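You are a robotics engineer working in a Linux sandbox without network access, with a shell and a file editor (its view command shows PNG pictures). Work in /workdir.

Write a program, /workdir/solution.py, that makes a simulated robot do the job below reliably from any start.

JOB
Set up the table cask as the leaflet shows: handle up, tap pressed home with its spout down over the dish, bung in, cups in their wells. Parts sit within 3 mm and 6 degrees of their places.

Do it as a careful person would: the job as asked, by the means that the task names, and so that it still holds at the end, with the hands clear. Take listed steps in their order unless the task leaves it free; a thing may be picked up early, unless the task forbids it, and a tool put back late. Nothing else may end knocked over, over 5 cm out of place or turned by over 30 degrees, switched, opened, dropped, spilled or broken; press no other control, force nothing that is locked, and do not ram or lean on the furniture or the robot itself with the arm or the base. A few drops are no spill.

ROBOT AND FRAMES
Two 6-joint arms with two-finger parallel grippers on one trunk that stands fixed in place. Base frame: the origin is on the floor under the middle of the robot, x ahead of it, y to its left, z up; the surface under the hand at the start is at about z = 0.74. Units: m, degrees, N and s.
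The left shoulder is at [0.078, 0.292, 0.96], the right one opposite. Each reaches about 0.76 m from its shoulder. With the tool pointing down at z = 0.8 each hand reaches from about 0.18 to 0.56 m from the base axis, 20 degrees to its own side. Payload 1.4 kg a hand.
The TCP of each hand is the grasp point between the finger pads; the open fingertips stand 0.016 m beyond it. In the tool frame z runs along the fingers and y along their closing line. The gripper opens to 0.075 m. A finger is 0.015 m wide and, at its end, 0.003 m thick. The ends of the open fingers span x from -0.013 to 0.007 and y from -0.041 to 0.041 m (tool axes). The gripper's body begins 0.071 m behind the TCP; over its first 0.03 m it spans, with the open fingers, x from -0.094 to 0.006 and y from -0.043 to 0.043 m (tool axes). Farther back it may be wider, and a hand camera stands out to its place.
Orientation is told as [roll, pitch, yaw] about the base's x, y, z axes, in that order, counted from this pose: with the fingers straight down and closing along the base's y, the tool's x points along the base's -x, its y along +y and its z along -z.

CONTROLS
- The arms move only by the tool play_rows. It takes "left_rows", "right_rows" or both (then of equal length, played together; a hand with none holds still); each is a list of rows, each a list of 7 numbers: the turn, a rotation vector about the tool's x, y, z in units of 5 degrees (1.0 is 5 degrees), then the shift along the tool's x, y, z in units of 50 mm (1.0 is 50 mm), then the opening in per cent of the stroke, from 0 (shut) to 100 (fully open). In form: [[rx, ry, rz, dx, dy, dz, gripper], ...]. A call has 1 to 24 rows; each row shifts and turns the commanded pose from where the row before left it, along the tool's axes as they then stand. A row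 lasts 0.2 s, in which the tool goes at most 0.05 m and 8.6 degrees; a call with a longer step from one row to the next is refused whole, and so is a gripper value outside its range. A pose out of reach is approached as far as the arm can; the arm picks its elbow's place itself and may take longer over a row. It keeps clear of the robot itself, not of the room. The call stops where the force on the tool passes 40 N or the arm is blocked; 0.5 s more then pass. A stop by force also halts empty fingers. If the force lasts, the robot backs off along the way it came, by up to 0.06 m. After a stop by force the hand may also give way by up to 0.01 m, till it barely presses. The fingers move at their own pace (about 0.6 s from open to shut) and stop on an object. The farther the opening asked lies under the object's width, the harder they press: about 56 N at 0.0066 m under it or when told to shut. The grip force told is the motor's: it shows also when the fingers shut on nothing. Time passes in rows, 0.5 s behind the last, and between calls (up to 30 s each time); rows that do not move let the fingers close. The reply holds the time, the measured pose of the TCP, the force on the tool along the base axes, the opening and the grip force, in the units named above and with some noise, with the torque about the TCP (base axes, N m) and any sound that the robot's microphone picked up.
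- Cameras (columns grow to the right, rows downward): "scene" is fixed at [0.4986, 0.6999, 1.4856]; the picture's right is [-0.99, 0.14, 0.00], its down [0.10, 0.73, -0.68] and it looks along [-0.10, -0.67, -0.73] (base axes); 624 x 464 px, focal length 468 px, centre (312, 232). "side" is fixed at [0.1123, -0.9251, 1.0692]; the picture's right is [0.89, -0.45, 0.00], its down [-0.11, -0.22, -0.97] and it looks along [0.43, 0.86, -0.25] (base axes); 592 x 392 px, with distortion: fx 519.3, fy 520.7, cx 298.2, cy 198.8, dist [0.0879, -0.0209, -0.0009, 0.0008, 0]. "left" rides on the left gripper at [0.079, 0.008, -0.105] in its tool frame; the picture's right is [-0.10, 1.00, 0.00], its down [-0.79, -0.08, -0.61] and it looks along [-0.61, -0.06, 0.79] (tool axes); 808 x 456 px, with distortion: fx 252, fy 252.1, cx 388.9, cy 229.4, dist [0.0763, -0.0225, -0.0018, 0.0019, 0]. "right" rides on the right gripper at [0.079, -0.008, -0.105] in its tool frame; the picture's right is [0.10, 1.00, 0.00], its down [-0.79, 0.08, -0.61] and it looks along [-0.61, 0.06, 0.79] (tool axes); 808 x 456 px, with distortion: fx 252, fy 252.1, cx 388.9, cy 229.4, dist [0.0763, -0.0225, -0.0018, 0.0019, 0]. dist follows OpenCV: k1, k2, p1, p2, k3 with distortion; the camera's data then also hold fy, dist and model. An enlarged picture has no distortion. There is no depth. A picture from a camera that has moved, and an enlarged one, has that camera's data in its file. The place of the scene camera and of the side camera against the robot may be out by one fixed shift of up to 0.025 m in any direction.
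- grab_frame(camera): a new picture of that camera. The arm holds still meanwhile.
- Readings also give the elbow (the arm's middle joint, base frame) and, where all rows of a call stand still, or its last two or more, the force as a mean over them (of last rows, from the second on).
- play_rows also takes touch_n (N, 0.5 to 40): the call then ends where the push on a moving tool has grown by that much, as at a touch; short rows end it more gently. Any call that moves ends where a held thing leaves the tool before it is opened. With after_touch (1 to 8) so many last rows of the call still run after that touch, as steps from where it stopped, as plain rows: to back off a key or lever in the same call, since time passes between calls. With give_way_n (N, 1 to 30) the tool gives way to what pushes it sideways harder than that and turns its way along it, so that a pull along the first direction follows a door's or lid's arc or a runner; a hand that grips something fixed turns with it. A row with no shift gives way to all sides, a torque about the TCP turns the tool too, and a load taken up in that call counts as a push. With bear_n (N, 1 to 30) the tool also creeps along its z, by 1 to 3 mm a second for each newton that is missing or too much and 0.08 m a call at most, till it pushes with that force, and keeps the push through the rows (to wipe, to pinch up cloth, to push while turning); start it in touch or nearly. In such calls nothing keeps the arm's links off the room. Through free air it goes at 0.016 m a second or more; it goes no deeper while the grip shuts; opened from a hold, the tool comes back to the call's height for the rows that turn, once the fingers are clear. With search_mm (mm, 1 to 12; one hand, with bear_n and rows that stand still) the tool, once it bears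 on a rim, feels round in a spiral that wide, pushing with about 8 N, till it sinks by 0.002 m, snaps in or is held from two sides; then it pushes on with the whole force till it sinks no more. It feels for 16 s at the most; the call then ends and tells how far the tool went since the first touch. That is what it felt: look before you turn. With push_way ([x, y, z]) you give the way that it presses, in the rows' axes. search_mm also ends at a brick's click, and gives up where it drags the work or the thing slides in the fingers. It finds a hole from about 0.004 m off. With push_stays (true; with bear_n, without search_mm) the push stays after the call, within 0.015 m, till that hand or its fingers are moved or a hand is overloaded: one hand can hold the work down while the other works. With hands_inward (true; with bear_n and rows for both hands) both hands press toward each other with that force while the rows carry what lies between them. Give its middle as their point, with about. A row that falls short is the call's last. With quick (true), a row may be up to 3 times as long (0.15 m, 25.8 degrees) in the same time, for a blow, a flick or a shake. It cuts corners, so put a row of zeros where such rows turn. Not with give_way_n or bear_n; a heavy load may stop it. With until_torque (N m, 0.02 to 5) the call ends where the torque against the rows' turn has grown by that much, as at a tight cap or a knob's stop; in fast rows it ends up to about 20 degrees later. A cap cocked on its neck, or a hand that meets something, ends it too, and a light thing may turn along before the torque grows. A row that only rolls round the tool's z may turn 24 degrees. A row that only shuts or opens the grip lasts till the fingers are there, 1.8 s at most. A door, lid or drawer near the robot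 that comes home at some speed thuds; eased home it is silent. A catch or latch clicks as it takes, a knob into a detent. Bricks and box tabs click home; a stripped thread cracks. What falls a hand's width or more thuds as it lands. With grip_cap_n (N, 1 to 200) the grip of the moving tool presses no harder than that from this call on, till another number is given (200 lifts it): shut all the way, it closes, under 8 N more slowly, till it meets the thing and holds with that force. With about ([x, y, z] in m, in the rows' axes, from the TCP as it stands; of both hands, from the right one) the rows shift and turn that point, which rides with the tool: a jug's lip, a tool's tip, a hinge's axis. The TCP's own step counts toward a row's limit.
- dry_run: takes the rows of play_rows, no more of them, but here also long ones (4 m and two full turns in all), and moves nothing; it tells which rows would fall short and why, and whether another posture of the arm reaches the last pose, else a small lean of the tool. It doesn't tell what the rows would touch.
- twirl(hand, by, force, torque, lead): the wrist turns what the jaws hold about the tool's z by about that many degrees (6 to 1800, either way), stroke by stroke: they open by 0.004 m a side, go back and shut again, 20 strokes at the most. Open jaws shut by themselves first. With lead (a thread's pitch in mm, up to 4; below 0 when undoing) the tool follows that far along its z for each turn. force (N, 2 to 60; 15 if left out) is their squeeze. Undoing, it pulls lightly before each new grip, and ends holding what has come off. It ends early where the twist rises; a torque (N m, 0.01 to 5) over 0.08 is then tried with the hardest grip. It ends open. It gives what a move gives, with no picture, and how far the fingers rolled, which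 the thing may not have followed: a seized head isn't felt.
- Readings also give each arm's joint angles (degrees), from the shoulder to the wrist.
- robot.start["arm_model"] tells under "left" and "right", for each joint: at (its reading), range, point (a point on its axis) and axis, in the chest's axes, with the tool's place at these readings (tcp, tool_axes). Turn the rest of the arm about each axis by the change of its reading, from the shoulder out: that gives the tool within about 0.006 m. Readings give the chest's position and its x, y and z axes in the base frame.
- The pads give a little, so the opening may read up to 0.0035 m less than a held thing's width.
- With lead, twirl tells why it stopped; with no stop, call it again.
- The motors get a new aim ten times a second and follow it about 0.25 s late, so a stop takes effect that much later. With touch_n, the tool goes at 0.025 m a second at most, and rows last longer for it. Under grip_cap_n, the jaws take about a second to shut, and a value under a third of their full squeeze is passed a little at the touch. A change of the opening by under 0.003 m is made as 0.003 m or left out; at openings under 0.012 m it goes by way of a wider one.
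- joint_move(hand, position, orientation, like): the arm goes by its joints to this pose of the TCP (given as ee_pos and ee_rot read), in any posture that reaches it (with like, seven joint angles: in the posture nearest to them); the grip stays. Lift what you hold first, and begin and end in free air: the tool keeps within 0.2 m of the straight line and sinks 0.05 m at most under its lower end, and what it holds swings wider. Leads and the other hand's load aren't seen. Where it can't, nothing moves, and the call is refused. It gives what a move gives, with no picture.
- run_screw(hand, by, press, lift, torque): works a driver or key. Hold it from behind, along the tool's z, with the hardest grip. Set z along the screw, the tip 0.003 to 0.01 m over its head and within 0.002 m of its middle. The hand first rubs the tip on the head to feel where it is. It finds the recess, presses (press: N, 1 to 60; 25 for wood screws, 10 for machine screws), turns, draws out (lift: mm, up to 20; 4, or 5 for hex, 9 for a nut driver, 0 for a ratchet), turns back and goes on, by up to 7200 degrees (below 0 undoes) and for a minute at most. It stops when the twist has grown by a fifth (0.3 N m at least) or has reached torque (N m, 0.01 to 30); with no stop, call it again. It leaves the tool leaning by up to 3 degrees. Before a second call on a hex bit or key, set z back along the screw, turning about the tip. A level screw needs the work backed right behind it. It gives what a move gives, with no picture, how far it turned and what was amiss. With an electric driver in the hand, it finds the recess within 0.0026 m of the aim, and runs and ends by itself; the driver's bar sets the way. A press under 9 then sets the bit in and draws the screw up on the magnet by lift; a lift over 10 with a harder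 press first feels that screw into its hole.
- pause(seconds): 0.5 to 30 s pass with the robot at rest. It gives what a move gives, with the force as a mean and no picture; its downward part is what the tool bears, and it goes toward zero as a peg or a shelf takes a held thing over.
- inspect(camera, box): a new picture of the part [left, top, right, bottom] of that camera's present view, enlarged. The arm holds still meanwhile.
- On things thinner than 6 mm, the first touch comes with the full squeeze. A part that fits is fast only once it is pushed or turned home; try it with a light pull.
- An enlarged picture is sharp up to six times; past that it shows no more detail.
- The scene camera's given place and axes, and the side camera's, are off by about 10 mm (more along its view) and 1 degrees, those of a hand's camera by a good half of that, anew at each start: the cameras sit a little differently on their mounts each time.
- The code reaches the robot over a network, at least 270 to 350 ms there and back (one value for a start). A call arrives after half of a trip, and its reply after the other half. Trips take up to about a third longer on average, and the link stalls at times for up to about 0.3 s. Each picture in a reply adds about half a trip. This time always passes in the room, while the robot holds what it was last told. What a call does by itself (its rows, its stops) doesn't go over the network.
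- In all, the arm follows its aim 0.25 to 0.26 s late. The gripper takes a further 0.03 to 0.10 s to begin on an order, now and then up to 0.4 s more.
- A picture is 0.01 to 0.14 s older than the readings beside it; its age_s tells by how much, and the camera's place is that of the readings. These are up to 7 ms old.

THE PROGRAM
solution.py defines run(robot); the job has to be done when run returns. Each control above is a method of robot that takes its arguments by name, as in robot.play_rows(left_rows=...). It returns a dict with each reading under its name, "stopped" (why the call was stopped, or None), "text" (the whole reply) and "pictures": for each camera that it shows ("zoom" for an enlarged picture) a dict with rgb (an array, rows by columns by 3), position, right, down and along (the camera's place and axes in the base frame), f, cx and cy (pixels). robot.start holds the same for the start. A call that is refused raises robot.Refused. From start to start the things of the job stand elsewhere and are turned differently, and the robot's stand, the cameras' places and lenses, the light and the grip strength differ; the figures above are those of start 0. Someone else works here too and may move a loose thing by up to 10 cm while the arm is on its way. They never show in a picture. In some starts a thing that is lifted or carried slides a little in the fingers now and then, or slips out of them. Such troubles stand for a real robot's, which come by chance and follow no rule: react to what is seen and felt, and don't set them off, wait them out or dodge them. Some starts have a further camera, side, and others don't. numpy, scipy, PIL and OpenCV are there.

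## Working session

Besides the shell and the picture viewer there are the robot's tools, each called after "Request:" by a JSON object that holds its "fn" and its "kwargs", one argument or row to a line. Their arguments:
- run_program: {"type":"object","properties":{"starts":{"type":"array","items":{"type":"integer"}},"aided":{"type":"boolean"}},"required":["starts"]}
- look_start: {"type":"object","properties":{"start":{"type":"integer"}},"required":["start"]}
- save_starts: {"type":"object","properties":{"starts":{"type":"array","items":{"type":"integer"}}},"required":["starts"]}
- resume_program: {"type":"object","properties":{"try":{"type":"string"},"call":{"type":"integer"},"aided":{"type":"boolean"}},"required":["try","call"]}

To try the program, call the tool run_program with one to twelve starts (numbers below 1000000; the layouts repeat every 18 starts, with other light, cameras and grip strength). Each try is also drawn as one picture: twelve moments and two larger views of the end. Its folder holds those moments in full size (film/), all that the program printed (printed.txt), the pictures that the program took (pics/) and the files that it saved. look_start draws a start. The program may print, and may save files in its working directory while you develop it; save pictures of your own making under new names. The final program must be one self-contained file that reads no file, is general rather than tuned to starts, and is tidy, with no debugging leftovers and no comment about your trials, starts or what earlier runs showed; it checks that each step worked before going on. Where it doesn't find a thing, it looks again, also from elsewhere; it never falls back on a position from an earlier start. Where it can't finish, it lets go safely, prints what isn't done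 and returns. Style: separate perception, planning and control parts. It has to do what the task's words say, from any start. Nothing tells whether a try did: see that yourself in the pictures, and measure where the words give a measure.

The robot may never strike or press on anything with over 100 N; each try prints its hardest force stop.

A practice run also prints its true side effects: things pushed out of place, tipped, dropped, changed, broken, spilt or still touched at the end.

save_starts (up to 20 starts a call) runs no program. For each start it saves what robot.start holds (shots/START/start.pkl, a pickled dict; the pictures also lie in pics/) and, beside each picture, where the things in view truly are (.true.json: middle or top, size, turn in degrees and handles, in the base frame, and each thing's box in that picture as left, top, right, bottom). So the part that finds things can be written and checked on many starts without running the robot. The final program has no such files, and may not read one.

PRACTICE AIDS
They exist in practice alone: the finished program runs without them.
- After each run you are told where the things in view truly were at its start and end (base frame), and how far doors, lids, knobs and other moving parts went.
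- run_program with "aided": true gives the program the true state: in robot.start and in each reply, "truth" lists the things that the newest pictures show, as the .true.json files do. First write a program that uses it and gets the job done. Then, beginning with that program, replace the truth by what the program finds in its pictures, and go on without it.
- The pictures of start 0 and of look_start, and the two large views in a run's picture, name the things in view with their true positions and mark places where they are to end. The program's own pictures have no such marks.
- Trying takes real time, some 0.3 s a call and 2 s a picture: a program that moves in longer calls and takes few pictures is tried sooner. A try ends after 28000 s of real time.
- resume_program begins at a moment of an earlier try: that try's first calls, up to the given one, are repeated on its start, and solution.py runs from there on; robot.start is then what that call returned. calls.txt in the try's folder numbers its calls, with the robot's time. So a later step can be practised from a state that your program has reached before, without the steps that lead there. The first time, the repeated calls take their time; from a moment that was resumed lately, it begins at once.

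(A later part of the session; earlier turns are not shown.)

```bash
cd /workdir; cat src/40_world.py
```

```text
# ======================================================================================
# Perception: one Kalman filter for where the cameras, the hands and the things truly are
# ======================================================================================

class Guess:
    """An uncertain pose. slope tells its small motion for each number of the filter."""

    __array_ufunc__ = None

    def __init__(self, T, slope):
        self.T, self.slope = T, slope

    def __matmul__(self, other):
        if isinstance(other, Guess):
            return Guess(self.T @ other.T, adjoint(inverse(other.T)) @ self.slope + other.slope)
        return Guess(self.T @ other, adjoint(inverse(other)) @ self.slope)

    def inverse(self):
        return Guess(inverse(self.T), -adjoint(self.T) @ self.slope)


class Block:
    """Six numbers of the filter, which correct a pose or six joint angles."""

    def __init__(self, value, first):
        self.value = value
        self.span = slice(first, first + 6)
        self.slope = np.eye(6, Filter.SIZE, first)

    def guess(self):
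        return Guess(self.value, self.slope)

    def correct(self, step):
        self.value = self.value @ twist_pose(step) if self.value.ndim == 2 else self.value + step


class Filter:
    SIZE = 6 * 28
    FIT_FLOOR = spread(0.12, 0.06)

    def __init__(self):
        self.cov = np.zeros((self.SIZE, self.SIZE))
        self.blocks = []

    def add(self, value, cov):
        self.blocks.append(Block(value, 6 * len(self.blocks)))
        self.reset(self.blocks[-1], value, cov)
        return self.blocks[-1]

    def reset(self, block, value, cov):
        block.value = value
        self.cov[block.span] = self.cov[:, block.span] = 0
        self.cov[block.span, block.span] = cov

    def assign(self, block, guess):
        rows = guess.slope @ self.cov
        block.value = guess.T
        self.cov[block.span], self.cov[:, block.span] = rows, rows.T
        self.cov[block.span, block.span] = rows @ guess.slope.T

    def loosen(self, block, cov):
        self.cov[block.span, block.span] += cov

    def fade(self, block, kept, deviation):
        """Keeps a share of each of a block's numbers and lets the rest be drawn anew."""
        block.value = block.value * kept
        self.cov[block.span] *= kept[:, None]
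        self.cov[:, block.span] *= kept
        self.loosen(block, np.diag((1 - kept ** 2) * deviation ** 2))

    def save(self):
        return self.cov.copy(), [block.value for block in self.blocks]

    def restore(self, state):
        self.cov = state[0].copy()
        for block, value in zip(self.blocks, state[1]):
            block.value = value

    def cov_of(self, guess):
        return guess.slope @ self.cov @ guess.slope.T

    def learn(self, guess, T, weight, pull=np.zeros(6)):
        """Takes in that the guessed pose was found at T, with weight and pull as in Fit."""
        damp = np.linalg.inv(np.eye(6) + weight @ self.FIT_FLOOR)
        pull = damp @ (weight @ pose_twist(inverse(guess.T) @ T) + pull)
        weight = damp @ weight
        shared = self.cov @ guess.slope.T
        gain = shared @ np.linalg.inv(np.eye(6) + weight @ guess.slope @ shared)
        step = gain @ pull
        self.cov -= gain @ weight @ shared.T
        self.cov = (self.cov + self.cov.T) / 2
        for block in self.blocks:
            block.correct(step[block.span])


LEANS = pose(turn(np.concatenate([[np.zeros(3)]] + [BEVELS * a * DEG for a in (0.5, 1, 2, 3, 4.5, 6)])))


class Limb:
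    """What is known about one arm: its readings, and how its true pose differs from them.

    aim are the joint angles that the motors were last told. Under a motor's torque its link stands
    off the reading, by some backlash (play) and in proportion to the torque (give). The wrist's
    offsets (zero) hardly shift a hand that points down, so the base is taken to stand off against them.
    """

    PLAY_TORQUE = np.array([0.17, 0.17, 0.17, 0.06, 0.04, 0.04])
    WANDER = np.array([0.08, 0.06, 0.06, 0.14, 0.14, 0.1]) * DEG

    def __init__(self, name, filter_, start):
        def angles(values, deviations):
            return filter_.add(np.array(values) * DEG, np.diag(np.array(deviations) * DEG) ** 2)

        self.name, self.filter = name, filter_
        self.sign = 1 if name == 'right' else -1
        points = start['arm_model'][name]['point']
        self.root = shift(np.round(np.add(start['chest position'], [*points[0][:2], points[1][2]]), 3))
        self.base = filter_.add(self.root @ spin(Y, -0.9 * DEG), spread((3, 3, 1.5), (0.25, 0.3, 0.25)))
        self.zero = angles([0, 0.4, 0.15, 0, 0, 0], [0.4, 0.4, 0.4, 2.8, 1.8, 2.2])
        down = link_frames(np.array([0, 0, 90, 90, 0, 0]) * DEG)
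        shifts = jacobian(down, down[6, :3, 3]) * np.outer(np.arange(6) < 3, np.arange(6) >= 3)
        filter_.assign(self.base, Guess(self.base.value, self.base.slope - shifts @ self.zero.slope))
        self.play = angles([0.25, 0, 0, 0.1, 0.13, 0.06], [0.1, 0.03, 0.03, 0.05, 0.06, 0.05])
        self.give = angles([0.02, 0.045, 0.01, 0.25, 0.24, 0.2], [0.02, 0.02, 0.02, 0.12, 0.12, 0.12])
        self.wander = angles(np.zeros(6), self.WANDER / DEG)
        self.held = None
        self.aim = self.reading = self.read(start)
        self.torques = own_weight(link_frames(self.reading))
        self.opening = start[name + '_grip_width']

    def read_tool(self, reply):
        R = Rotation.from_euler('xyz', reply[self.name + '_ee_rot'], degrees=True).as_matrix()
        return pose(R * [-1, 1, -1], reply[self.name + '_ee_pos'])

    def read(self, reply):
        """Joint angles as read, made finer with the reading of the tool's place."""
        a = reply[self.name + '_joint angles']
        q = np.array([self.sign * a[0], a[1], a[3], a[4], self.sign * (a[5] - 90), self.sign * a[6]]) * DEG
        frames = self.root @ link_frames(q)
        J = jacobian(frames, frames[6, :3, 3])[:3]
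        miss = np.subtract(reply[self.name + '_ee_pos'], frames[6, :3, 3])
        return q + J.T @ np.linalg.solve(J @ J.T + 0.05 ** 2 * np.eye(3), miss)

    def as_told(self, q):
        """Joint angles in the form that the robot tells them in."""
        a = q / DEG
        return [self.sign * a[0], a[1], 0.0, a[2], a[3], self.sign * a[4] + 90, self.sign * a[5]]

    def note(self, reply):
        reading = self.read(reply)
        torques = own_weight(link_frames(reading)) - STIFFNESS * (self.aim - reading)
        change = (norm(reading - self.reading) / (40 * DEG)
                  + (self.sag(torques) - self.sag(self.torques)) ** 2 / (0.5 * DEG) ** 2)
        self.filter.fade(self.wander, np.exp(-change), self.WANDER)
        self.reading, self.torques = reading, torques
        self.opening = reply[self.name + '_grip_width']

    def sag(self, torques):
        return self.give.value * torques + self.play.value * np.tanh(torques / self.PLAY_TORQUE)

    def error(self, torques):
        """True joint angles less their readings, while the motors bear these torques."""
        return self.zero.value + self.wander.value + self.sag(torques)

    @property
    def q(self):
        return self.reading + self.error(self.torques)

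    def stretch(self, q):
        """The arm's level heading, how far its base stands off along it, and how much farther it can reach."""
        heading = np.cos(q[..., :1]) * X + np.sin(q[..., :1]) * Y
        bend = q[..., 2] - self.zero.value[2] - JOINT_LOW[2]
        return heading, heading @ (self.base.value - self.root)[:3, 3], 0.065 * bend * (abs(bend) + 10 * DEG)

    def shortfall(self, q):
        """Near its full stretch an arm whose base stands off gets less far than its angles say."""
        heading, off, reserve = self.stretch(q)
        return heading * (0.12 * off ** 2 / np.maximum(reserve - 0.3 * off + 2 * MM, 4 * MM))[..., None]

    def frames(self, q=None):
        q = self.q if q is None else q
        return (shift(-self.shortfall(q)) @ self.base.value)[..., None, :, :] @ link_frames(q)

    @property
    def T(self):
        return self.frames()[6]

    def guess(self):
        frames = link_frames(self.q)
        J = adjoint(pose(frames[6, :3, :3].T)) @ jacobian(frames, frames[6, :3, 3])
        slope = (self.zero.slope + self.wander.slope + self.torques[:, None] * self.give.slope
                 + np.tanh(self.torques / self.PLAY_TORQUE)[:, None] * self.play.slope)
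        return self.base.guess() @ Guess(inverse(self.base.value) @ self.T, J @ slope)

    def solve(self, tool):
        """True joint angles for true tool poses."""
        return joint_angles(inverse(self.base.value) @ tool)

    def margin(self, q):
        """How far the joints are from their limits; below zero where q can't be reached.

        The last degrees of the elbow count less, since they add so little reach. The wrist has to
        keep off the first joint's axis.
        """
        _, off, reserve = self.stretch(q)
        reserve = 4.3 * (reserve - np.maximum(off, -0.3 * off))
        q = q - self.zero.value
        pitches = np.cumsum(q[..., 1:4], -1)
        out = np.sin(pitches) @ JOINT_STEPS[2:5, 2] + np.cos(pitches) @ JOINT_STEPS[2:5, 0]
        limits = np.minimum(q - JOINT_LOW, JOINT_HIGH - q).min(-1)
        return np.nan_to_num(np.min([limits, reserve, 5 * (out - 50 * MM)], 0), nan=-1)

    def reach(self, tools, point=np.zeros(3)):
        """Joint angles for tool poses, which lean a little about a point where they have to."""
        tools = tools[..., None, :, :] @ shift(point) @ LEANS @ shift(-point)
        q = self.solve(tools)
        for _ in range(2):
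            q = self.solve(shift(np.nan_to_num(self.shortfall(q))) @ tools)
        first = np.argmax(self.margin(q) > 0, -1)
        return np.take_along_axis(q, first[..., None, None], -2)[..., 0, :]


class Thing:
    """A thing whose place is given from its base: the room (None), a hand, or a thing that bears it.

    tumbled tells that it has fallen or been knocked, so that it may lie in any way.
    """

    def __init__(self, kind, filter_):
        self.kind, self.filter = kind, filter_
        self.place = filter_.add(np.eye(4), np.zeros((6, 6)))
        self.known = self.tumbled = False
        self.base = None

    def guess(self):
        return self.place.guess() if self.base is None else self.base.guess() @ self.place.guess()

    @property
    def T(self):
        return self.place.value if self.base is None else self.base.T @ self.place.value

    @property
    def middle(self):
        return apply(self.T, self.kind.middle)

    @property
    def limb(self):
        return self.base if isinstance(self.base, Limb) else None

    def goes_with(self, other):
        return other in (self, self.base) or isinstance(self.base, Thing) and self.base.goes_with(other)

    def own_cov(self, T, shifts, turns):
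        """Covariance of a motion about the middle along the axes that T is given in."""
        A = adjoint(inverse(T) @ shift(apply(T, self.kind.middle)))
        cov = A @ spread(shifts, turns) @ A.T
        if self.kind.round:
            cov[5] = cov[:, 5] = 0
        return cov

    def put(self, T, shifts, turns):
        """Starts afresh from the pose T; the deviations are in millimetres and degrees."""
        self.set_on(None)
        self.known = True
        self.filter.reset(self.place, T, self.own_cov(T, shifts, turns))

    def mount(self, base, place, shifts, turns):
        """Starts afresh from a place on the thing base."""
        self.set_on(base)
        self.known = base.known
        self.filter.reset(self.place, place, self.own_cov(place, shifts, turns))

    def loosen(self, shift_, turn_):
        """Allows for a move of about so many millimetres and degrees.

        On the table it is a level one, and a large one in a hand keeps between the jaws.
        """
        shifts, turns = ((1, 1, 0.05), (0.05, 0.05, 1)) if self.base is None else (1, 1)
        if self.limb and shift_ > 4:
            shifts, turns = (1, 0.2, 1), (0.4, 1.5, 0.4)
        self.filter.loosen(self.place, self.own_cov(self.place.value, np.multiply(shift_, shifts),
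                                                    np.multiply(turn_, turns)))

    def set_on(self, base):
        guess = self.guess()
        self.filter.assign(self.place, guess if base is None else base.guess().inverse() @ guess)
        if self.limb:
            self.limb.held = None
        self.base = base
        if self.limb:
            self.limb.held = self


class Camera:
    def __init__(self, name, data, filter_, limb=None, limb_told=np.eye(4)):
        self.name, self.limb = name, limb
        self.size = np.array(data['rgb'].shape[1::-1])
        self.f, self.centre = data['f'], np.array([data['cx'], data['cy']])
        self.bend = data.get('dist', (0, 0))[:2]
        told = inverse(limb_told) @ Picture(data).told
        self.mount = filter_.add(told, spread(5, 0.5) if limb else spread((16, 16, 20), 0.8))

    def guess(self):
        return self.mount.guess() if self.limb is None else self.limb.guess() @ self.mount.guess()

    @property
    def T(self):
        return self.mount.value if self.limb is None else self.limb.T @ self.mount.value

    def pixels(self, points):
        """Where points in the camera's frame are in its whole picture."""
        xy = points[..., :2] / np.maximum(points[..., 2:], 0.01)
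        r2 = np.minimum(np.sum(xy ** 2, -1, keepdims=True), 3)
        return xy * (1 + self.bend[0] * r2 + self.bend[1] * r2 ** 2) * self.f + self.centre

    def holds(self, points):
        pixels = self.pixels(points)
        return np.all((pixels > 0) & (pixels < self.size), -1) & (points[..., 2] > 0.03)

    def box_around(self, points):
        """The least sharp box of the picture's own shape around points in the camera's frame."""
        pixels = np.clip(self.pixels(points), 0, self.size)
        low, high = pixels.min(0), pixels.max(0)
        size = np.floor(self.size * np.clip(((high - low) / self.size).max(), 1 / 6, 1))
        corner = np.floor(np.clip((low + high - size) / 2, 0, self.size - size))
        return [int(v) for v in (*corner, *(corner + size))]


class World:
    KIT = [PLINTH, LEAFLET, CASK, RACK, BLOCK, SADDLE, SADDLE, CUP, CUP, CUP, CUP, DISH, TAP, BUNG]

    def __init__(self, start):
        self.filter = Filter()
        self.limbs = [Limb(name, self.filter, start) for name in ('left', 'right')]
        self.hand_cameras = {limb: Camera(limb.name, start['pictures'][limb.name], self.filter, limb,
                                          limb.read_tool(start)) for limb in self.limbs}
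        self.fixed_cameras = [Camera(name, start['pictures'][name], self.filter)
                              for name in ('scene', 'side') if name in start['pictures']]
        self.cameras = self.fixed_cameras + list(self.hand_cameras.values())
        self.things = [Thing(kind, self.filter) for kind in self.KIT]
        for saddle, place in zip(self.all(SADDLE), RACK_SEATS):
            saddle.mount(self.one(RACK), place, 0.3, 1)

    def all(self, kind):
        return [thing for thing in self.things if thing.kind is kind]

    def one(self, kind):
        return self.all(kind)[0]

    def known(self):
        return [thing for thing in self.things if thing.known]

    def riders(self, thing):
        """All that a thing or a hand bears."""
        return [other for other in self.things if other is not thing and other.goes_with(thing)]

    @contextlib.contextmanager
    def imagined(self):
        """Within this, things can be put elsewhere in thought."""
        state, bases = self.filter.save(), [(thing.base, thing.known) for thing in self.things]
        held = [limb.held for limb in self.limbs]
        try:
            yield
        finally:
            self.filter.restore(state)
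            for thing, (base, known) in zip(self.things, bases):
                thing.base, thing.known = base, known
            for limb, thing in zip(self.limbs, held):
                limb.held = thing

    def other(self, limb):
        return self.limbs[self.limbs[0] is limb]

    def screens(self, camera, view=None):
        """A function that gives all that stands before the camera, some things left out.

        With view, a hand camera's pose, its own arm is left out too.
        """
        C = inverse(camera.T if view is None else view)
        triangles = {thing: apply(C @ thing.T, thing.kind.mesh.triangles) for thing in self.known()}
        triangles[TRUNK] = apply(C, TRUNK.mesh.triangles)
        balls = []
        for limb in self.limbs:
            own = limb is camera.limb
            frames = C @ limb.frames()
            hand = finger_mesh(limb.opening + 2 * MM * (limb.held is not None)) + CARRIAGE
            triangles[limb] = apply(inverse(camera.mount.value) if own else frames[6], hand.triangles)
            if not own or view is None:
                balls.append(np.c_[ball_centres(frames), BALL_RADII][BALL_LINKS < (3 if own else 7)])

        def screen(*without):
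            return Screen(np.concatenate([t for key, t in triangles.items() if key not in without]),
                          np.concatenate(balls))
        return screen
```

```bash
cd /workdir; cat src/70_arm.py
```

```text
# ======================================================================================
# Control: moving a soft arm along true joint angles
# ======================================================================================

DROOP = np.array([0, 0.2, 0.15, 0, 0, 0]) * DEG
FRICTION = np.array([0.35, 0.5, 0.7, 0.8, 0.55, 0.55]) * DEG
FRICTION_PER_LOAD = np.array([0, 0.08, 0, 0, 0, 0]) * DEG
ROCKING = np.array([0.95, 2.4, -1.9, 1.7, 1.3, 1.2]) * DEG
SHAKING = 0.6 * ROCKING * (-1) ** (np.add.outer(np.arange(20), [3, 0, 0, 0, 3, 3]) // 2)
SCATTER = np.array([0.1, 0.17, 0.2, 0.13, 0.06, 0.08]) * DEG
EXTRA_DELAY = np.array([0, 0, 0, 0.1, 0.1, 0.1])
ROW_TIME = 0.2
FAST, BRISK, SLOW, GENTLE = 0.16, 0.08, 0.04, 0.03
EVERY_JOINT = np.ones(6, bool)
NO_FORCE = np.zeros(3)


class Trouble(Exception):
    """Something did not go as planned; the step can be tried again."""


class Blocked(Trouble):
    """The arm has stopped against something."""


class Stumped(Trouble):
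    """There is no plan, and little hope that another try finds one."""


class Strayed(Trouble):
    def __init__(self, thing):
        super().__init__(f'the {thing.kind.name} is not where it was')
        self.thing = thing


class Arm:
    """Commands for one arm.

    droop is how far its joints would hang off their aims without friction. exit is the way back to
    free air while the hand is at work among things. gripped is the opening at which the jaws
    took hold. snapped tells that a part was heard to go home.
    """

    def __init__(self, robot, world, limb):
        self.robot, self.world, self.limb = robot, world, limb
        self.droop = DROOP
        self.friction = FRICTION.copy()
        self.grip = 100.0
        self.gripped = 0.0
        self.exit = None
        self.snapped = False

    def note(self, reply):
        for limb in self.world.limbs:
            limb.note(reply)
        self.snapped |= 'snap' in reply['text']

    def told_tool(self, aims):
        return self.limb.root @ link_frames(aims)[..., 6, :, :]

    def take_over(self):
        """Gives the arm its present place as an absolute aim, from which the rows then count."""
        limb = self.limb
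        aim = np.clip(self.aims(limb.q), JOINT_LOW - 2 * DEG, JOINT_HIGH + 2 * DEG)
        tool = self.told_tool(aim)
        angles = Rotation.from_matrix(tool[:3, :3] * [-1, 1, -1]).as_euler('xyz', degrees=True)
        with contextlib.suppress(self.robot.Refused):
            reply = self.robot.joint_move(hand=limb.name, position=tool[:3, 3].tolist(),
                                          orientation=angles.tolist(), like=limb.as_told(aim))
            limb.aim = limb.read(reply) if reply['stopped'] else aim
            self.note(reply)

    def rows(self, aims):
        """The rows that lead from the present aim through these."""
        tools = self.told_tool(np.r_[[self.limb.aim], aims])
        moves = pose_twist(inverse(tools[:-1]) @ tools[1:])
        return np.c_[moves[:, 3:] / (5 * DEG), moves[:, :3] / (50 * MM), np.full(len(moves), self.grip)]

    def play(self, aims, partner=None, partner_aims=None, **options):
        """Leads the motors through these aims, a row each. Raises Trouble if the arm is stopped.

        The other arm, if given as partner, goes through aims of its own in the same rows.
        """
        arms = [self, partner] if partner else [self]
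        paths = np.clip([aims, partner_aims] if partner else [aims], JOINT_LOW - 2 * DEG, JOINT_HIGH + 2 * DEG)
        steps = [np.array([arm.limb.aim for arm in arms])]
        for step in np.swapaxes(paths, 0, 1):
            for count in itertools.count(2):
                parts = np.linspace(steps[-1], step, count)
                moves = pose_twist(inverse(self.told_tool(parts[:-1])) @ self.told_tool(parts[1:]))
                if norm(moves[..., :3]).max() < 48 * MM and norm(moves[..., 3:]).max() < 8.3 * DEG:
                    break
            steps += list(parts[1:])
        for first in range(1, len(steps), 24):
            part = dict(zip(arms, np.swapaxes(steps[first:first + 24], 0, 1)))
            rows = {arm.limb.name + '_rows': arm.rows(part[arm]).tolist() for arm in arms}
            reply = self.robot.play_rows(**rows, **options)
            for arm in arms:
                arm.limb.aim = arm.limb.read(reply) if reply['stopped'] else part[arm][-1]
            self.note(reply)
            if reply['stopped']:
                for arm in arms:
                    arm.take_over()
                raise (Blocked if 'blocked' in reply['stopped'] else Trouble)(reply['stopped'])

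    def rest(self, seconds=0.6):
        self.note(self.robot.pause(seconds=seconds))

    def jaws(self, opening, force=200):
        self.grip = float(np.clip(100 * opening / STROKE, 0, 100))
        self.play([self.limb.aim] * 3, grip_cap_n=force)

    def holds(self):
        """Whether the jaws still have what they took."""
        return self.limb.opening > max(0.35 * self.gripped, 0.6 * MM)

    def aims(self, q, ways=0, force=NO_FORCE, point=np.zeros(3)):
        """Aims that bring the joints to the true angles q, each moving the way given by ways.

        With force, the point of the hand (in the tool's frame) also presses with it.
        """
        limb = self.limb
        frames = link_frames(q)

        def torques_of(force, point):
            return joint_torques(frames, frames[..., 6, :3, :3] @ point + frames[..., 6, :3, 3], force)

        weight = own_weight(frames)
        load = np.zeros(6)
        if limb.held:
            load = torques_of(limb.held.kind.mass * GRAVITY, apply(limb.held.place.value, limb.held.kind.middle))
        lead = (ways * (self.friction + FRICTION_PER_LOAD * abs(weight + load)) - self.droop
                + (torques_of(force, point) - load) / STIFFNESS)
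        return q - limb.error(weight - STIFFNESS * lead) + lead

    def learn_droop(self, change):
        self.droop = DROOP + np.clip(self.droop + change - DROOP, -1.8 * DEG, 1.8 * DEG)

    def follow(self, path, speed=FAST, force=NO_FORCE):
        """Goes from where the arm is through the true joint angles of path, pushing with force."""
        path = np.r_[[self.limb.q], path]
        lengths = np.maximum(joint_distance(path[1:], path[:-1]),
                             norm(np.diff(path[:, 3:], axis=0)) * 0.27)
        total = np.r_[0, np.cumsum(lengths)]
        if total[-1] < 0.2 * MM:
            return
        count = 1 + int(total[-1] / (speed * ROW_TIME))
        paces = np.r_[0.5, np.ones(count), 0.6, 0.3] if speed > SLOW else np.ones(count)
        marks = np.r_[0, np.cumsum(paces)] / paces.sum() * total[-1]
        q = np.stack([np.interp(marks, total, column) for column in path.T], -1)
        steps = np.diff(q, axis=0)
        ways, way = [], np.zeros(6)
        for step in steps:
            way = np.clip(way + step / (0.12 * DEG), -1, 1)
            ways.append(way)
        ahead = np.r_[steps[1:], np.zeros((1, 6))] * EXTRA_DELAY / ROW_TIME
        aims = self.aims(q[1:], np.array(ways), force) + ahead
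        self.play(np.r_[aims, aims[-1:], aims[-1:]])
        if speed == SLOW:
            beyond = np.clip(self.limb.q - q[-1], -0.6 * DEG, 0.6 * DEG) * (abs(q[-1] - q[0]) > 1.2 * DEG)
            self.learn_droop(0.25 * beyond)
            self.friction -= 0.25 * beyond * way

    def angles_for(self, tools, point=np.zeros(3)):
        q = self.limb.reach(tools, point)
        if np.any(self.limb.margin(q) < -1 * DEG):
            raise Trouble('out of reach')
        return q

    def glide(self, tool, speed=SLOW, force=NO_FORCE):
        """Goes the straight way to a pose of the tool."""
        start = self.limb.T
        move = pose_twist(inverse(start) @ tool)
        shares = np.linspace(0, 1, 3 + int(norm(move[:3]) / (10 * MM)))[1:, None]
        self.follow(self.angles_for(start @ pose(turn(shares * move[3:]), shares * move[:3])), speed, force)

    def withdraw(self, distance):
        """Goes back along exit, as far as the arm can."""
        way, self.exit = self.exit, None
        for share in (1, 0.7, 0.4):
            tool = shift(way * distance * share) @ self.limb.T
            if self.limb.margin(self.limb.reach(tool)) > 0:
                return self.glide(tool)

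    def relax(self):
        """Stays in place with no push left in the motors."""
        self.play([self.aims(self.limb.q)] * 2)

    def rock(self, q, joints=EVERY_JOINT):
        """Rocks some joints about q with a dying swing, which friction can't stop far from q."""
        limb = self.limb
        middle = self.aims(np.where(joints, q, limb.q))
        swing = np.repeat(np.r_[np.linspace(1, 0.37, 10) * (-1) ** np.arange(10), 0], 2)
        self.play(middle + swing[:, None] * ROCKING * joints)
        self.learn_droop(0.5 * np.clip(limb.q - q, -0.6 * DEG, 0.6 * DEG) * joints)

    def levers(self, point):
        """How a point of the hand and the hand's turn change with each joint."""
        frames = self.limb.frames()
        return jacobian(frames, apply(frames[6], point))

    def settle(self, tool, tolerance):
        """Rocks those joints into place that keep the tool from this pose."""
        for _ in range(3):
            q = self.angles_for(tool)
            if norm(tool[:3, 3] - self.limb.T[:3, 3]) > tolerance:
                off = abs(q - self.limb.q) * norm(self.levers(np.zeros(3))[:3].T)
                self.rock(q, off > min(0.4 * tolerance, 0.9 * off.max()))

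    def lead_joint(self, point, way):
        """The joint that, turning alone, takes a point of the hand most nearly along way."""
        levers = self.levers(point)[:3].T
        return int(np.argmax(abs(unit(levers) @ way) * (norm(levers) > 0.1) - [0, 0, 0, 0.1, 0.1, 1]))

    def line_up(self, tool, point, way, gap, tolerance, tries=10):
        """Stands gap short of a pose, so that one joint alone can take a point of the hand there.

        Gives how far the point would miss its place.
        """
        limb = self.limb
        tool = limb.frames(self.angles_for(tool, point))[6]
        lead = self.lead_joint(point, way)
        others = np.arange(6) != lead
        for attempt in range(tries + 1):
            J = self.levers(point)
            drive = J[:, lead] / (J[:3, lead] @ way)
            miss = np.r_[apply(tool, point) - apply(limb.T, point),
                         turn_vector(tool[:3, :3] @ limb.T[:3, :3].T)]
            ahead = miss[:3] @ way
            miss -= drive * ahead
            J = J - np.outer(drive, way @ J[:3])
            placed = 0.6 * gap < ahead < 2 * gap and norm(miss[3:]) < 1.3 * DEG
            if placed and norm(miss[:3]) < tolerance or attempt == tries:
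                return norm(miss[:3])
            if not placed or norm(miss[:3]) > 5 * MM:
                q = self.angles_for(tool)
                q[lead] -= gap / (self.levers(point)[:3, lead] @ way)
                self.rock(q, others if 0.6 * gap < ahead < 2 * gap else EVERY_JOINT)
                continue
            options = []
            for count in (1, 2, 3):
                for joints in map(list, itertools.combinations(np.flatnonzero(others), count)):
                    scale = np.r_[np.ones(3), np.full(3, tolerance / (1.5 * DEG))]
                    A, b = J[:, joints] * scale[:, None], miss * scale
                    step = np.linalg.lstsq(A, b, rcond=None)[0]
                    options.append((np.sum((A @ step - b) ** 2) + np.sum((A * SCATTER[joints]) ** 2), joints, step))
            _, joints, step = min(options, key=lambda option: option[0])
            q = limb.q
            q[joints] += step
            self.rock(q, np.isin(np.arange(6), joints))

    def advance(self, point, way, distance):
        """Takes a point of the hand along way by turning one joint, while friction holds the rest."""
        limb = self.limb
        lead = self.lead_joint(point, way)
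        step = np.eye(6)[lead] * distance / (self.levers(point)[:3, lead] @ way)
        shares = np.r_[np.linspace(0, 1, 3 + int(distance / (5 * MM))), 1, 1]
        goal = limb.q + step
        self.play(self.aims(limb.q + shares[:, None] * step, np.sign(step)))
        for _ in range(3):
            if (goal - limb.q)[lead] / step[lead] * distance > 2 * MM:
                self.play([limb.aim + np.sign(step) * 0.3 * DEG] * 2)

    def press(self, tool, point, force):
        """Goes to a pose while a point of the hand presses with a force; shaking overcomes friction."""
        start, q = self.limb.q, self.angles_for(tool, point)
        shares = np.minimum(np.arange(1, 21) / 10, 1)[:, None]
        aims = self.aims(start + shares * (q - start), 0, shares * force, point)
        with contextlib.suppress(Blocked):
            self.play(np.r_[aims + SHAKING, aims[-1:], [self.aims(q)] * 2])
```

```bash
cd /workdir; cat src/74_hands.py
```

```text
# ======================================================================================
# Control: taking, carrying, seating and leaving things
# ======================================================================================

GRIP_FORCES = {CUP: 30, DISH: 30}
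TOW_FORCES = {PLINTH: (200, 4), RACK: (12, 1)}  # grip and pull
STAND_OFF = 9 * MM


class Hands:
    def __init__(self, robot, world, eyes, planner):
        self.world, self.eyes, self.planner = world, eyes, planner
        self.arms = {limb: Arm(robot, world, limb) for limb in world.limbs}

    def travel(self, limb, q):
        """Goes through free air to the true joint angles q."""
        arm = self.arms[limb]
        load = [apply(inverse(limb.T) @ thing.T, thing.kind.points) for thing in self.world.riders(limb)]
        for _ in range(3):
            path = route(Space(self.world, limb), limb.q, q, limb.opening,
                         np.concatenate(load) if load else None, self.planner.rng)
            if path is None:
                raise Trouble('no way there')
            arm.follow(path[1:])
            if abs(limb.q - q).max() > 3 * DEG:
                arm.rest(1.5)
            if abs(limb.q - q).max() < 3 * DEG:
                return
            arm.take_over()
        raise Trouble('the arm does not follow')

    def park(self, limb):
        q = self.planner.park(limb)
        if joint_distance(limb.q, q) > 30 * MM:
            self.travel(limb, q)

    def see(self, thing, **options):
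        """Measures a thing. Raises Strayed if it, or a large one near it, is not at its place."""
        for other in self.eyes.look(thing, **options):
            if other in self.eyes.look(other):
                raise Strayed(other)

    def check_cradle(self):
        """Measures the cask and the saddles, which may have given way."""
        for thing in [self.world.one(CASK), *self.world.all(SADDLE)]:
            thing.loosen(2, 4)
            self.see(thing)

    def grasp(self, thing, move, force=200):
        """Shuts the jaws on a thing."""
        limb = move.limb
        arm = self.arms[limb]

        def tool(back):
            return shift(move.take_way * back) @ thing.T @ move.grasp

        arm.jaws(move.opening)
        self.travel(limb, arm.angles_for(tool(BACK_OFF)))
        if thing.base is None:
            thing.loosen(1, 3)
        self.see(thing)
        if not thing.limb and far_apart(move.start, thing.T, 20 * MM, 12 * DEG):
            raise Trouble(f'the {thing.kind.name} has moved')
        arm.exit = move.take_way
        arm.glide(tool(0.4 * BACK_OFF))
        self.see(thing, cameras=[self.world.hand_cameras[limb]])
        arm.glide(tool(0))
        arm.settle(tool(0), 2 * MM)
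        arm.jaws(0, force)
        arm.rest()
        if not 0.7 * move.width - 6 * MM < limb.opening < move.width + 4 * MM or limb.opening < 0.8 * MM:
            raise Strayed(thing)

    def pick(self, thing, move):
        """Takes a thing from where it is, which may be the other hand."""
        limb, giver = move.limb, thing.limb
        arm = self.arms[limb]
        if not giver:
            self.park(self.world.other(limb))
        self.grasp(thing, move, GRIP_FORCES.get(thing.kind, 200))
        if giver:
            self.arms[giver].jaws(giver.opening + 2 * JAW_ROOM + 2 * MM)
        thing.set_on(limb)
        thing.loosen(1.5, 3)
        arm.gripped = limb.opening
        arm.exit = giver.T[:3, 2] if giver else Z
        if tips_over(thing.kind, thing.T, move.grasp):
            arm.follow(arm.angles_for(tipping(thing.T) @ limb.T), BRISK)
            arm.exit = None
        else:
            arm.withdraw(LIFT)
        if giver:
            self.park(giver)
        self.see(thing)

    def release(self, limb, way, base=None):
        """Opens the hand and draws it back; what it held now rests on base, or on the table."""
        arm, thing = self.arms[limb], limb.held
        if thing:
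            thing.set_on(limb if base is None else base)
            thing.loosen(1, 2)
            thing.set_on(base)
        arm.exit = way
        arm.jaws(limb.opening + 2 * JAW_ROOM + 2 * MM)
        arm.withdraw(BACK_OFF)

    def check_grip(self, thing, move):
        self.see(thing, spot=move.goal[:3, 3])
        if far_apart(inverse(move.grasp), thing.place.value, 4 * MM, 7 * DEG):
            raise Trouble(f'the {thing.kind.name} has slid in the fingers')

    def put_down(self, thing, move, by_sight=True):
        """Leaves a held thing on the table, or holds it out for the other hand."""
        limb = thing.limb
        arm = self.arms[limb]
        moves = shift(Z * LIFT)[None]
        if tips_over(thing.kind, move.goal, move.grasp):
            moves = tipping(move.goal)[::-1]

        def tools(moves):
            return moves @ move.goal @ inverse(thing.place.value)

        self.park(self.world.other(limb))
        self.travel(limb, arm.angles_for(tools(np.eye(4) if move.in_air else moves[0])))
        if move.in_air:
            return self.see(thing)
        if by_sight:
            self.check_grip(thing, move)
        arm.exit = Z
        arm.follow(arm.angles_for(tools(moves)), BRISK)
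        arm.glide(tools(at(0, 0, -3)), GENTLE)
        arm.relax()
        self.release(limb, move.leave_way)
        if by_sight:
            self.see(thing)

    def tow(self, base, handle, move):
        """Slides a base over the table by the thing handle, which is the base itself or stands in it."""
        limb = move.limb
        arm = self.arms[limb]
        grip, pull = TOW_FORCES[base.kind]
        self.park(self.world.other(limb))
        self.grasp(handle, move, grip)
        goal = move.goal @ inverse(handle.T) @ base.T
        held = inverse(limb.T) @ base.T
        for _ in range(3):
            tool = goal @ inverse(base.T) @ limb.T
            arm.glide(tool, GENTLE, pull * unit(tool[:3, 3] - limb.T[:3, 3]))
            arm.relax()
            T = limb.T @ held
            base.put(shift(*T[:2, 3], TABLE_Z) @ spin(Z, yaw_of(T)), (3, 3, 0.5), (0.5, 0.5, 3))
            self.see(base)
            held = inverse(limb.T) @ base.T
            if not far_apart(base.T, goal, 5 * MM, 2.5 * DEG):
                break
        self.release(limb, move.leave_way)
        base.loosen(1, 1)
        self.see(base)


class Seating:
    """Puts the thing that a hand holds into its seat."""

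    def __init__(self, hands, thing, seat, move):
        self.hands, self.thing, self.seat, self.move = hands, thing, seat, move
        self.limb = thing.limb
        self.arm = hands.arms[self.limb]
        self.place = inverse(seat.base.T) @ shift(-seat.up * seat.loose) @ move.goal

    def tool(self, height):
        return shift(self.seat.up * height) @ self.seat.base.T @ self.place @ inverse(self.thing.place.value)

    @property
    def tip(self):
        return apply(self.thing.place.value, self.seat.tip)

    @property
    def height(self):
        return self.seat.height(self.thing)

    def see(self):
        self.hands.see(self.thing, spot=apply(self.seat.T, self.seat.tip))

    def approach(self):
        self.hands.travel(self.limb, self.arm.angles_for(self.tool(LIFT)))
        self.hands.check_grip(self.thing, self.move)
        if far_apart(self.move.goal, self.seat.base.T @ self.place, 20 * MM, 8 * DEG):
            raise Trouble(f'the {self.seat.base.kind.name} has moved')
        self.arm.exit = self.seat.up

    def enter(self):
        """Lines the thing up before the mouth of its seat and leads it a little way in."""
        arm, seat = self.arm, self.seat
        arm.glide(self.tool(seat.depth + STAND_OFF))
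        for _ in range(6):
            arm.line_up(self.tool(seat.depth), self.tip, -seat.up, STAND_OFF, seat.slack)
            self.hands.check_grip(self.thing, self.move)
            if arm.line_up(self.tool(seat.depth), self.tip, -seat.up, STAND_OFF, seat.slack, 0) < 1.3 * seat.slack:
                break
        arm.advance(self.tip, -seat.up, self.height - max(seat.depth - 4 * MM, 0))

    def look_after_push(self):
        self.thing.loosen(0.3, 1)
        self.seat.base.loosen(0.5, 0.4)
        self.see()

    def push_home(self):
        """Presses ever harder while the thing goes in. Tells whether it got far enough."""
        seat, height = self.seat, np.inf
        self.arm.snapped = False
        for force in seat.forces:
            self.arm.press(self.tool(0), self.tip, -force * seat.up)
            self.arm.relax()
            self.look_after_push()
            before, height = height, self.height
            home = height < seat.loose / 2 + 0.6 * MM and not seat.tight
            stuck = height > seat.depth - 1.5 * MM or height > max(before - 0.4 * MM, seat.loose + 2.5 * MM)
            if home or stuck or self.arm.snapped:
                break
        return height < seat.loose + 1.8 * MM

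    def run(self):
        self.hands.park(self.hands.world.other(self.limb))
        self.approach()
        for _ in range(4):
            self.enter()
            if self.push_home() or self.seat.tight and self.height < self.seat.depth - 4 * MM:
                self.hands.release(self.limb, self.move.leave_way, self.seat.base)
                return self.hands.see(self.thing)
        raise Trouble(f'the {self.thing.kind.name} does not go in')


class Tapping(Seating):
    """Presses the tap home while the other hand holds the cask down in its saddles and against it."""

    RAMP = np.r_[np.arange(1, 7) / 6, np.ones(10), np.arange(5, -1, -1) / 6][:, None]
    SHAKES = np.pad(SHAKING[:10], ((6, 6), (0, 0)))

    def __init__(self, hands, thing, seat, move):
        super().__init__(hands, thing, seat, move)
        self.cask, self.cradle = seat.base, seat.needs[0]
        self.helper = hands.arms[hands.world.other(self.limb)]
        self.hold = hands.planner.hold(self.helper.limb, thing)

    def push_home(self):
        """Pushes ever harder till the tap snaps in. Each push ebbs within its call, as a lasting one is stopped."""
        arm, helper, seat = self.arm, self.helper, self.seat
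        held_at = helper.limb.q
        counter = counter_force(self.cask.T, helper.limb.T)
        most = most_force(helper.limb, held_at, counter)
        arm.snapped = False
        for force in seat.forces:
            q = arm.angles_for(self.tool(max(self.height - 1 * MM, 0)), self.tip)
            try:
                arm.play(arm.aims(q, 0, -self.RAMP * force * seat.up, self.tip) + self.SHAKES, helper,
                         helper.aims(held_at, 0, self.RAMP * min(force - 2.5, most) * counter - 3 * Z, PAD))
            except Blocked:
                most *= 0.9
            self.look_after_push()
            if arm.snapped or self.cradle.errors(self.cask)[0] > 22 * MM or force > 10 and self.height > 5 * MM:
                return arm.snapped
        return self.height < 0.6 * MM

    def run(self):
        hands = self.hands
        if self.hold is None:
            raise Stumped('no way to hold the cask')
        hands.park(self.limb)
        hands.grasp(self.cask, self.hold)
        self.cask.loosen(1, 1)
        hands.see(self.cask)
        self.approach()
        for _ in range(3):
            self.enter()
            if self.push_home():
                break
            if not self.cradle.holds(self.cask, 3):
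                raise Trouble('the cask gives way')
        else:
            raise Trouble('the tap does not go in')
        hands.release(self.limb, self.move.leave_way, self.cask)
        self.helper.relax()
        hands.release(self.helper.limb, self.hold.leave_way)
        hands.check_cradle()
        hands.see(self.thing)
```

```bash
cd /workdir; cat src/80_job.py src/45_eyes.py
```

```text
# ======================================================================================
# The job
# ======================================================================================

LOOKOUTS = [(0.5, 0.25), (0.5, -0.25), (0.62, 0.45), (0.62, -0.45), (0.3, 0.3), (0.3, -0.3), (0.68, 0.1),
            (0.68, -0.1), (0.35, 0.05), (0.45, 0.55), (0.45, -0.55)]
TRIES = 14


class Job:
    def __init__(self, robot):
        self.robot = robot
        self.world = World(robot.start)
        self.eyes = Eyes(robot, self.world)
        self.finder = Finder(self.world, self.eyes)
        self.planner = Planner(self.world)
        self.towing = Towing(self.world, self.planner)
        self.hands = Hands(robot, self.world, self.eyes, self.planner)
        self.seats = []
        self.homes = {}
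        self.setbacks = 0

    def missing(self):
        return [thing for thing in self.world.things if not thing.known]

    def look_out(self, x, y):
        """Points the nearer free hand at a spot of the table. Gives its camera, or None."""
        point = np.array([x, y, TABLE_Z])
        for limb in sorted(self.world.limbs, key=lambda limb: norm(limb.root[:3, 3] - point)):
            q = None if limb.held else self.planner.viewpoint(limb, point)
            if q is not None:
                self.hands.arms[limb].jaws(STROKE)
                self.hands.travel(limb, q)
                return self.world.hand_cameras[limb]
        return None

    def search(self, spots=()):
        """Looks for all that is missing: from where the cameras are, then from over spots of the table."""
        sought = self.missing()
        self.finder.hints = list(spots)
        self.finder.scan(self.world.cameras)
        lookouts = iter(LOOKOUTS)
        for count in range(len(LOOKOUTS)):
            if not self.missing():
                break
            spot = self.finder.hints.pop(0) if self.finder.hints and count % 3 != 2 else next(lookouts)
            camera = self.look_out(*spot)
            if camera:
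                self.finder.scan([camera])
                self.hands.park(camera.limb)
            if count == 1 and self.missing():
                self.finder.scan(self.world.fixed_cameras)
        for base in map(self.world.one, (PLINTH, RACK)):
            if base.known:
                self.homes.setdefault(base, base.T)
        cask = self.world.one(CASK)
        if cask in sought and cask.known:
            self.look_out(*cask.middle[:2])
            self.eyes.find_handle(cask)

    def survey(self):
        for limb, arm in self.hands.arms.items():
            self.eyes.find_mount(limb)
            arm.take_over()
        self.search()

    def find_again(self, thing):
        """Searches for a lost thing; one that is still in the jaws is first set down with care."""
        limb = thing.limb
        if limb and self.hands.arms[limb].holds():
            if self.eyes.track(thing, self.eyes.shots(thing, rim=40 * MM), GREAT_UPSETS):
                return
            move = self.planner.move_aside(thing)
            if move:
                self.hands.put_down(thing, move, by_sight=False)
        spot = thing.middle[:2]
        thing.set_on(None)
        thing.tumbled = thing.kind.mass > 0
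        for lost in [thing, *self.world.riders(thing)]:
            lost.known = False
        self.homes.pop(thing, None)
        self.search([spot])
        for seat in self.seats:
            if seat.holds(thing, 3):
                thing.set_on(seat.base)

    def recover(self, trouble):
        """Gets both hands into free air, and what is known back in step with the room."""
        strayed = [trouble.thing] if isinstance(trouble, Strayed) else []
        for limb, arm in self.hands.arms.items():
            if arm.exit is not None:
                arm.relax()
                if not limb.held:
                    arm.jaws(limb.opening + 2 * JAW_ROOM)
                arm.withdraw(LIFT)
            if limb.held and limb.held not in strayed:
                arm.rest(1)
                if not arm.holds() or limb.held in self.eyes.look(limb.held):
                    strayed.append(limb.held)
        for thing in strayed:
            self.find_again(thing)

    def attempt(self, step, *arguments):
        """Runs a step and tells whether it went through; if not, makes ready for another try."""
        trouble = None
        for _ in range(4):
            try:
                self.recover(trouble) if trouble else step(*arguments)
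                return trouble is None
            except (Trouble, self.robot.Refused) as error:
                trouble = error
                self.setbacks += 4 if isinstance(error, Stumped) else 1
        return False

    def filler(self, seat):
        return next((thing for thing in self.world.all(seat.kind) if seat.holds(thing)), None)

    def make_room(self, base):
        """Slides the plinth or the rack a little if its work is out of easy reach."""
        tasks = (self.towing.rack_tasks() if base.kind is RACK else
                 self.towing.plinth_tasks(self.seats, [seat for seat in self.seats if not self.filler(seat)]))
        tow = self.towing.plan(base, self.homes[base], tasks)
        if tow:
            self.empty_hands()
            self.hands.tow(base, *tow)

    def empty_hands(self, but=None):
        for limb in self.world.limbs:
            if limb.held and limb.held is not but:
                move = self.planner.move_aside(limb.held)
                if move is None:
                    raise Stumped(f'no room for the {limb.held.kind.name}')
                self.hands.put_down(limb.held, move)

    def fetch(self, thing):
        """Moves a thing to a handier part of the table."""
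        if not thing.limb:
            move = self.planner.move_aside(thing)
            if move is None:
                return
            self.hands.pick(thing, move)
        self.empty_hands()

    def clear_the_way(self):
        """Fetches what the assembled parts would put out of reach."""
        for _ in range(5):
            things = self.planner.shut_in(self.seats)
            if not things:
                break
            self.attempt(self.fetch, things[0]) or self.attempt(self.empty_hands)

    def choose(self, seat):
        """The thing for a seat: one in a hand or half in the seat, else the handiest spare one."""
        spare = [thing for thing in self.world.all(seat.kind)
                 if thing.known and not any(other.holds(thing, 4) for other in self.seats if other is not seat)]
        return min(spare, default=None, key=lambda thing: (
            not thing.limb, not seat.holds(thing, 8),
            thing.T[0, 3] if seat.kind is SADDLE else norm(thing.middle - seat.T[:3, 3])))

    def unload_saddles(self, cradle):
        """Lifts the cask, so that a saddle that has given way under it can right itself."""
        cask = self.world.one(CASK)
        self.empty_hands()
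        move = self.planner.next_move(cask, cradle)
        if move is None:
            raise Stumped('no way to lift the cask')
        self.hands.pick(cask, move)
        self.hands.check_cradle()

    def fill(self, seat):
        cradle = next(other for other in self.seats if other.kind is CASK)
        if seat in cradle.needs and cradle.holds(self.world.one(CASK), 15):
            return self.unload_saddles(cradle)
        thing, move = self.choose(seat), None
        if thing is None:
            self.search()
            raise Stumped(f'no {seat.kind.name} in sight')
        self.empty_hands(but=thing)
        for _ in range(10):
            move = self.planner.next_move(thing, seat, move)
            if move is None:
                self.make_room(thing.base if thing.base is self.world.one(RACK) else self.world.one(PLINTH))
                raise Stumped(f'no way to bring the {thing.kind.name}')
            if thing.limb is not move.limb:
                self.hands.pick(thing, move)
            elif move.via:
                self.hands.put_down(thing, move)
            else:
                return (Tapping if seat.kind is TAP else Seating)(self.hands, thing, seat, move).run()

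    def review(self):
        """Measures every seated thing once more, with both hands looking down on the plinth."""
        x, y = self.world.one(PLINTH).middle[:2]
        for limb in self.world.limbs:
            self.hands.park(limb)
        self.look_out(x, y)
        for thing in self.world.riders(self.world.one(PLINTH)):
            self.hands.see(thing)

    def assemble(self):
        tries = dict.fromkeys(self.seats, 0)
        for _ in range(3):
            while True:
                seat = next((seat for seat in self.seats if not self.filler(seat) and tries[seat] < TRIES
                             and all(map(self.filler, seat.needs))), None)
                if seat is None:
                    break
                self.setbacks = 0
                self.attempt(self.fill, seat)
                tries[seat] += max(self.setbacks, 1)
            self.attempt(self.empty_hands)
            if self.attempt(self.review) and all(self.filler(seat) or tries[seat] >= TRIES for seat in self.seats):
                break

    def run(self):
        self.attempt(self.survey) or self.attempt(self.search)
        plinth, rack = self.world.one(PLINTH), self.world.one(RACK)
        if not plinth.known:
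            return print('Not done: the plinth is nowhere to be seen.')
        self.seats = leaflet_steps(self.world)
        for base in (plinth, rack):
            if base.known:
                self.attempt(self.make_room, base) or self.attempt(self.make_room, base)
        self.finish()

    def finish(self):
        self.clear_the_way()
        self.assemble()
        for limb in self.world.limbs:
            self.attempt(self.hands.park, limb)
        undone = [seat.kind.name for seat in self.seats if not self.filler(seat)]
        print('Not in place: ' + ', '.join(undone) if undone else 'The cask is set up.')


def run(robot):
    Job(robot).run()


# ======================================================================================
# Perception: measuring things that are about where they are thought to be
# ======================================================================================

GOOD_MATCH, SURE_MATCH = 0.6, 0.82
UPSETS = [(0.03, 0.03), (2, 2), (8, 12)]
GREAT_UPSETS = [(8, 12), (14, 12), (8, 25), (15, 30), (15, 30)]
LANDMARKS = (PLINTH, CASK, SADDLE)
ANCHORS = (PLINTH, LEAFLET, CASK, RACK, BLOCK)
CUBE = np.array(list(itertools.product((-1, 1), repeat=3)))


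class Eyes:
    def __init__(self, robot, world):
        self.robot, self.world, self.filter = robot, world, world.filter
        self.rng = np.random.default_rng(0)

    def zoom(self, camera, points=None):
        """A picture of these points of the room, or of all that the camera sees."""
        box_ = [0, 0, *map(int, camera.size)]
        if points is not None:
            box_ = camera.box_around(apply(inverse(camera.T), points))
        return Picture(self.robot.inspect(camera=camera.name, box=box_)['pictures']['zoom'])

    def find_mount(self, limb):
        """Learns how the hand's camera sits from the edges of its own empty fingers."""
        camera = self.world.hand_cameras[limb]
        fingers = finger_mesh(limb.opening, FINGER[3:])
        reach = apply(limb.T, fingers.ends.reshape(-1, 3))
        picture = self.zoom(camera, np.concatenate([reach + corner * 12 * MM for corner in CUBE]))
        guess = camera.mount.guess().inverse()
        fit = fit_mesh(fingers, picture, guess.T, self.filter.cov_of(guess), None, self.rng)
        if fit and fit.match > GOOD_MATCH:
            self.filter.learn(guess, fit.T, fit.weight / 4, fit.pull / 4)
            return True
        return False

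    def anchors(self):
        return [thing for thing in self.world.known() if thing.kind in ANCHORS and not thing.limb]

    def oriented(self, camera):
        """Whether it is well known where the things are as seen from this camera."""
        anchors = self.anchors()
        if not anchors:
            return True
        guess = camera.guess().inverse() @ anchors[0].guess()
        R = guess.T[:3, :3]
        return np.trace((R @ self.filter.cov_of(guess)[:3, :3] @ R.T)[:2, :2]) < (7 * MM) ** 2

    def orient(self, camera, picture):
        """Finds a camera's place from all the large things at once. Tells whether it could."""
        anchors = self.anchors()
        if anchors and not self.oriented(camera):
            first = anchors[0]
            meshes = [thing.kind.mesh.moved(inverse(first.T) @ thing.T) for thing in anchors]
            guess = camera.guess().inverse() @ first.guess()
            fits = [fit_mesh(sum(meshes[1:], meshes[0]), picture, guess.T, self.filter.cov_of(guess) * widen,
                             self.world.screens(camera)(*anchors), self.rng) for widen in (1, 1, 2.5)]
            fit = max(filter(None, fits), key=lambda fit: fit.merit, default=None)
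            if fit is None or fit.match < GOOD_MATCH or fit.outline.length < 500:
                return False
            self.filter.learn(guess, fit.T, np.linalg.inv(spread(3, 0.6)))
        for thing in anchors:
            if thing.kind in LANDMARKS:
                self.track(thing, [(camera, picture)], UPSETS[:1])
        return self.oriented(camera)

    def outline(self, thing, camera, picture, screen):
        """The thing's outline in a picture, or None where too little of it is in sight."""
        T = inverse(camera.T) @ thing.T
        points = apply(T, thing.kind.points)
        if not np.any(picture.holds(picture.project(points)) & (points[:, 2] > 0)):
            return None
        outline = Outline(thing.kind.mesh, T, picture, screen)
        enough = outline.length > 90 and outline.share > (0.3 if thing.kind.radius < 0.04 else 0.08)
        return outline if enough else None

    def measure(self, thing, shots):
        """Learns from a thing in some pictures. Gives how well it then matches them, or None."""
        for camera, picture in shots:
            screen = self.world.screens(camera)(thing)
            if self.outline(thing, camera, picture, screen):
                guess = camera.guess().inverse() @ thing.guess()
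                fit = fit_mesh(thing.kind.mesh, picture, guess.T, self.filter.cov_of(guess), screen, self.rng)
                if fit and fit.match > GOOD_MATCH:
                    self.filter.learn(guess, fit.T, fit.weight, fit.pull)
        found = np.array(list(self.matches(thing, shots).values()))
        return float(np.average(found[:, 0], weights=np.minimum(found[:, 1], 600))) if len(found) else None

    def matches(self, thing, shots):
        """For each camera that shows a thing, the share of its outline that is on edges, and its length."""
        found = {}
        for camera, picture in shots:
            outline = self.outline(thing, camera, picture, self.world.screens(camera)(thing))
            if outline:
                found[camera] = edge_match(picture, outline), outline.length
        return found

    def track(self, thing, shots, upsets):
        """Measures a thing that may have been upset by one of these (millimetres, degrees)."""
        before = kept = self.filter.save()
        best = 0
        for upset in upsets:
            self.filter.restore(before)
            thing.loosen(*upset)
            match = self.measure(thing, shots)
            if match is None:
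                break
            if match > max(best + 0.04, GOOD_MATCH):
                best, kept = match, self.filter.save()
            if best > SURE_MATCH:
                break
        self.filter.restore(kept)
        return best if best or match is not None else None

    def in_sight(self, camera, thing, view=None):
        """The share of a thing that a camera sees, or would see from the pose view."""
        points = apply(inverse(camera.T if view is None else view) @ thing.T, thing.kind.points)
        return np.mean(camera.holds(points) & ~self.world.screens(camera, view)(thing).hides(points))

    def shots(self, thing, spot=None, cameras=None, rim=14 * MM):
        """A close picture of a thing, and of the point spot, from each camera that sees the thing."""
        shots = []
        for camera in self.world.cameras if cameras is None else cameras:
            if self.oriented(camera) and self.in_sight(camera, thing) > 0.15:
                guess = camera.guess().inverse() @ thing.guess()
                room = rim + 2.5 * np.sqrt(np.trace(self.filter.cov_of(guess)[:3, :3]))
                points = apply(thing.T, thing.kind.points)
                if spot is not None:
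                    points = np.r_[points, spot + CUBE * 12 * MM]
                shots.append((camera, self.zoom(camera, np.concatenate([points + c * room for c in unit(CUBE)]))))
        return shots

    def look(self, thing, **options):
        """Measures a thing and the large ones about it. Gives those that don't match their places."""
        shots = self.shots(thing, **options)
        others = [other for other in self.world.known() if other.kind in LANDMARKS and not other.goes_with(thing)]
        strayed = [other for other in others if self.track(other, shots, UPSETS[:2]) == 0]
        return [thing] * (self.track(thing, shots, UPSETS) == 0) + strayed

    def find_handle(self, cask):
        """Tries every turn of the cask about its axis, since its round body matches in all of them."""
        shots = self.shots(cask, rim=45 * MM)
        before = self.filter.save()
        best = 0, before
        for angle in np.arange(0, 360, 15) * DEG:
            self.filter.restore(before)
            cask.place.value = cask.place.value @ spin(Z, angle)
            self.filter.loosen(cask.place, spread((2, 2, 0), (0, 0, 6)))
            best = max(best, (self.measure(cask, shots) or 0, self.filter.save()), key=lambda tried: tried[0])
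        self.filter.restore(best[1])
```

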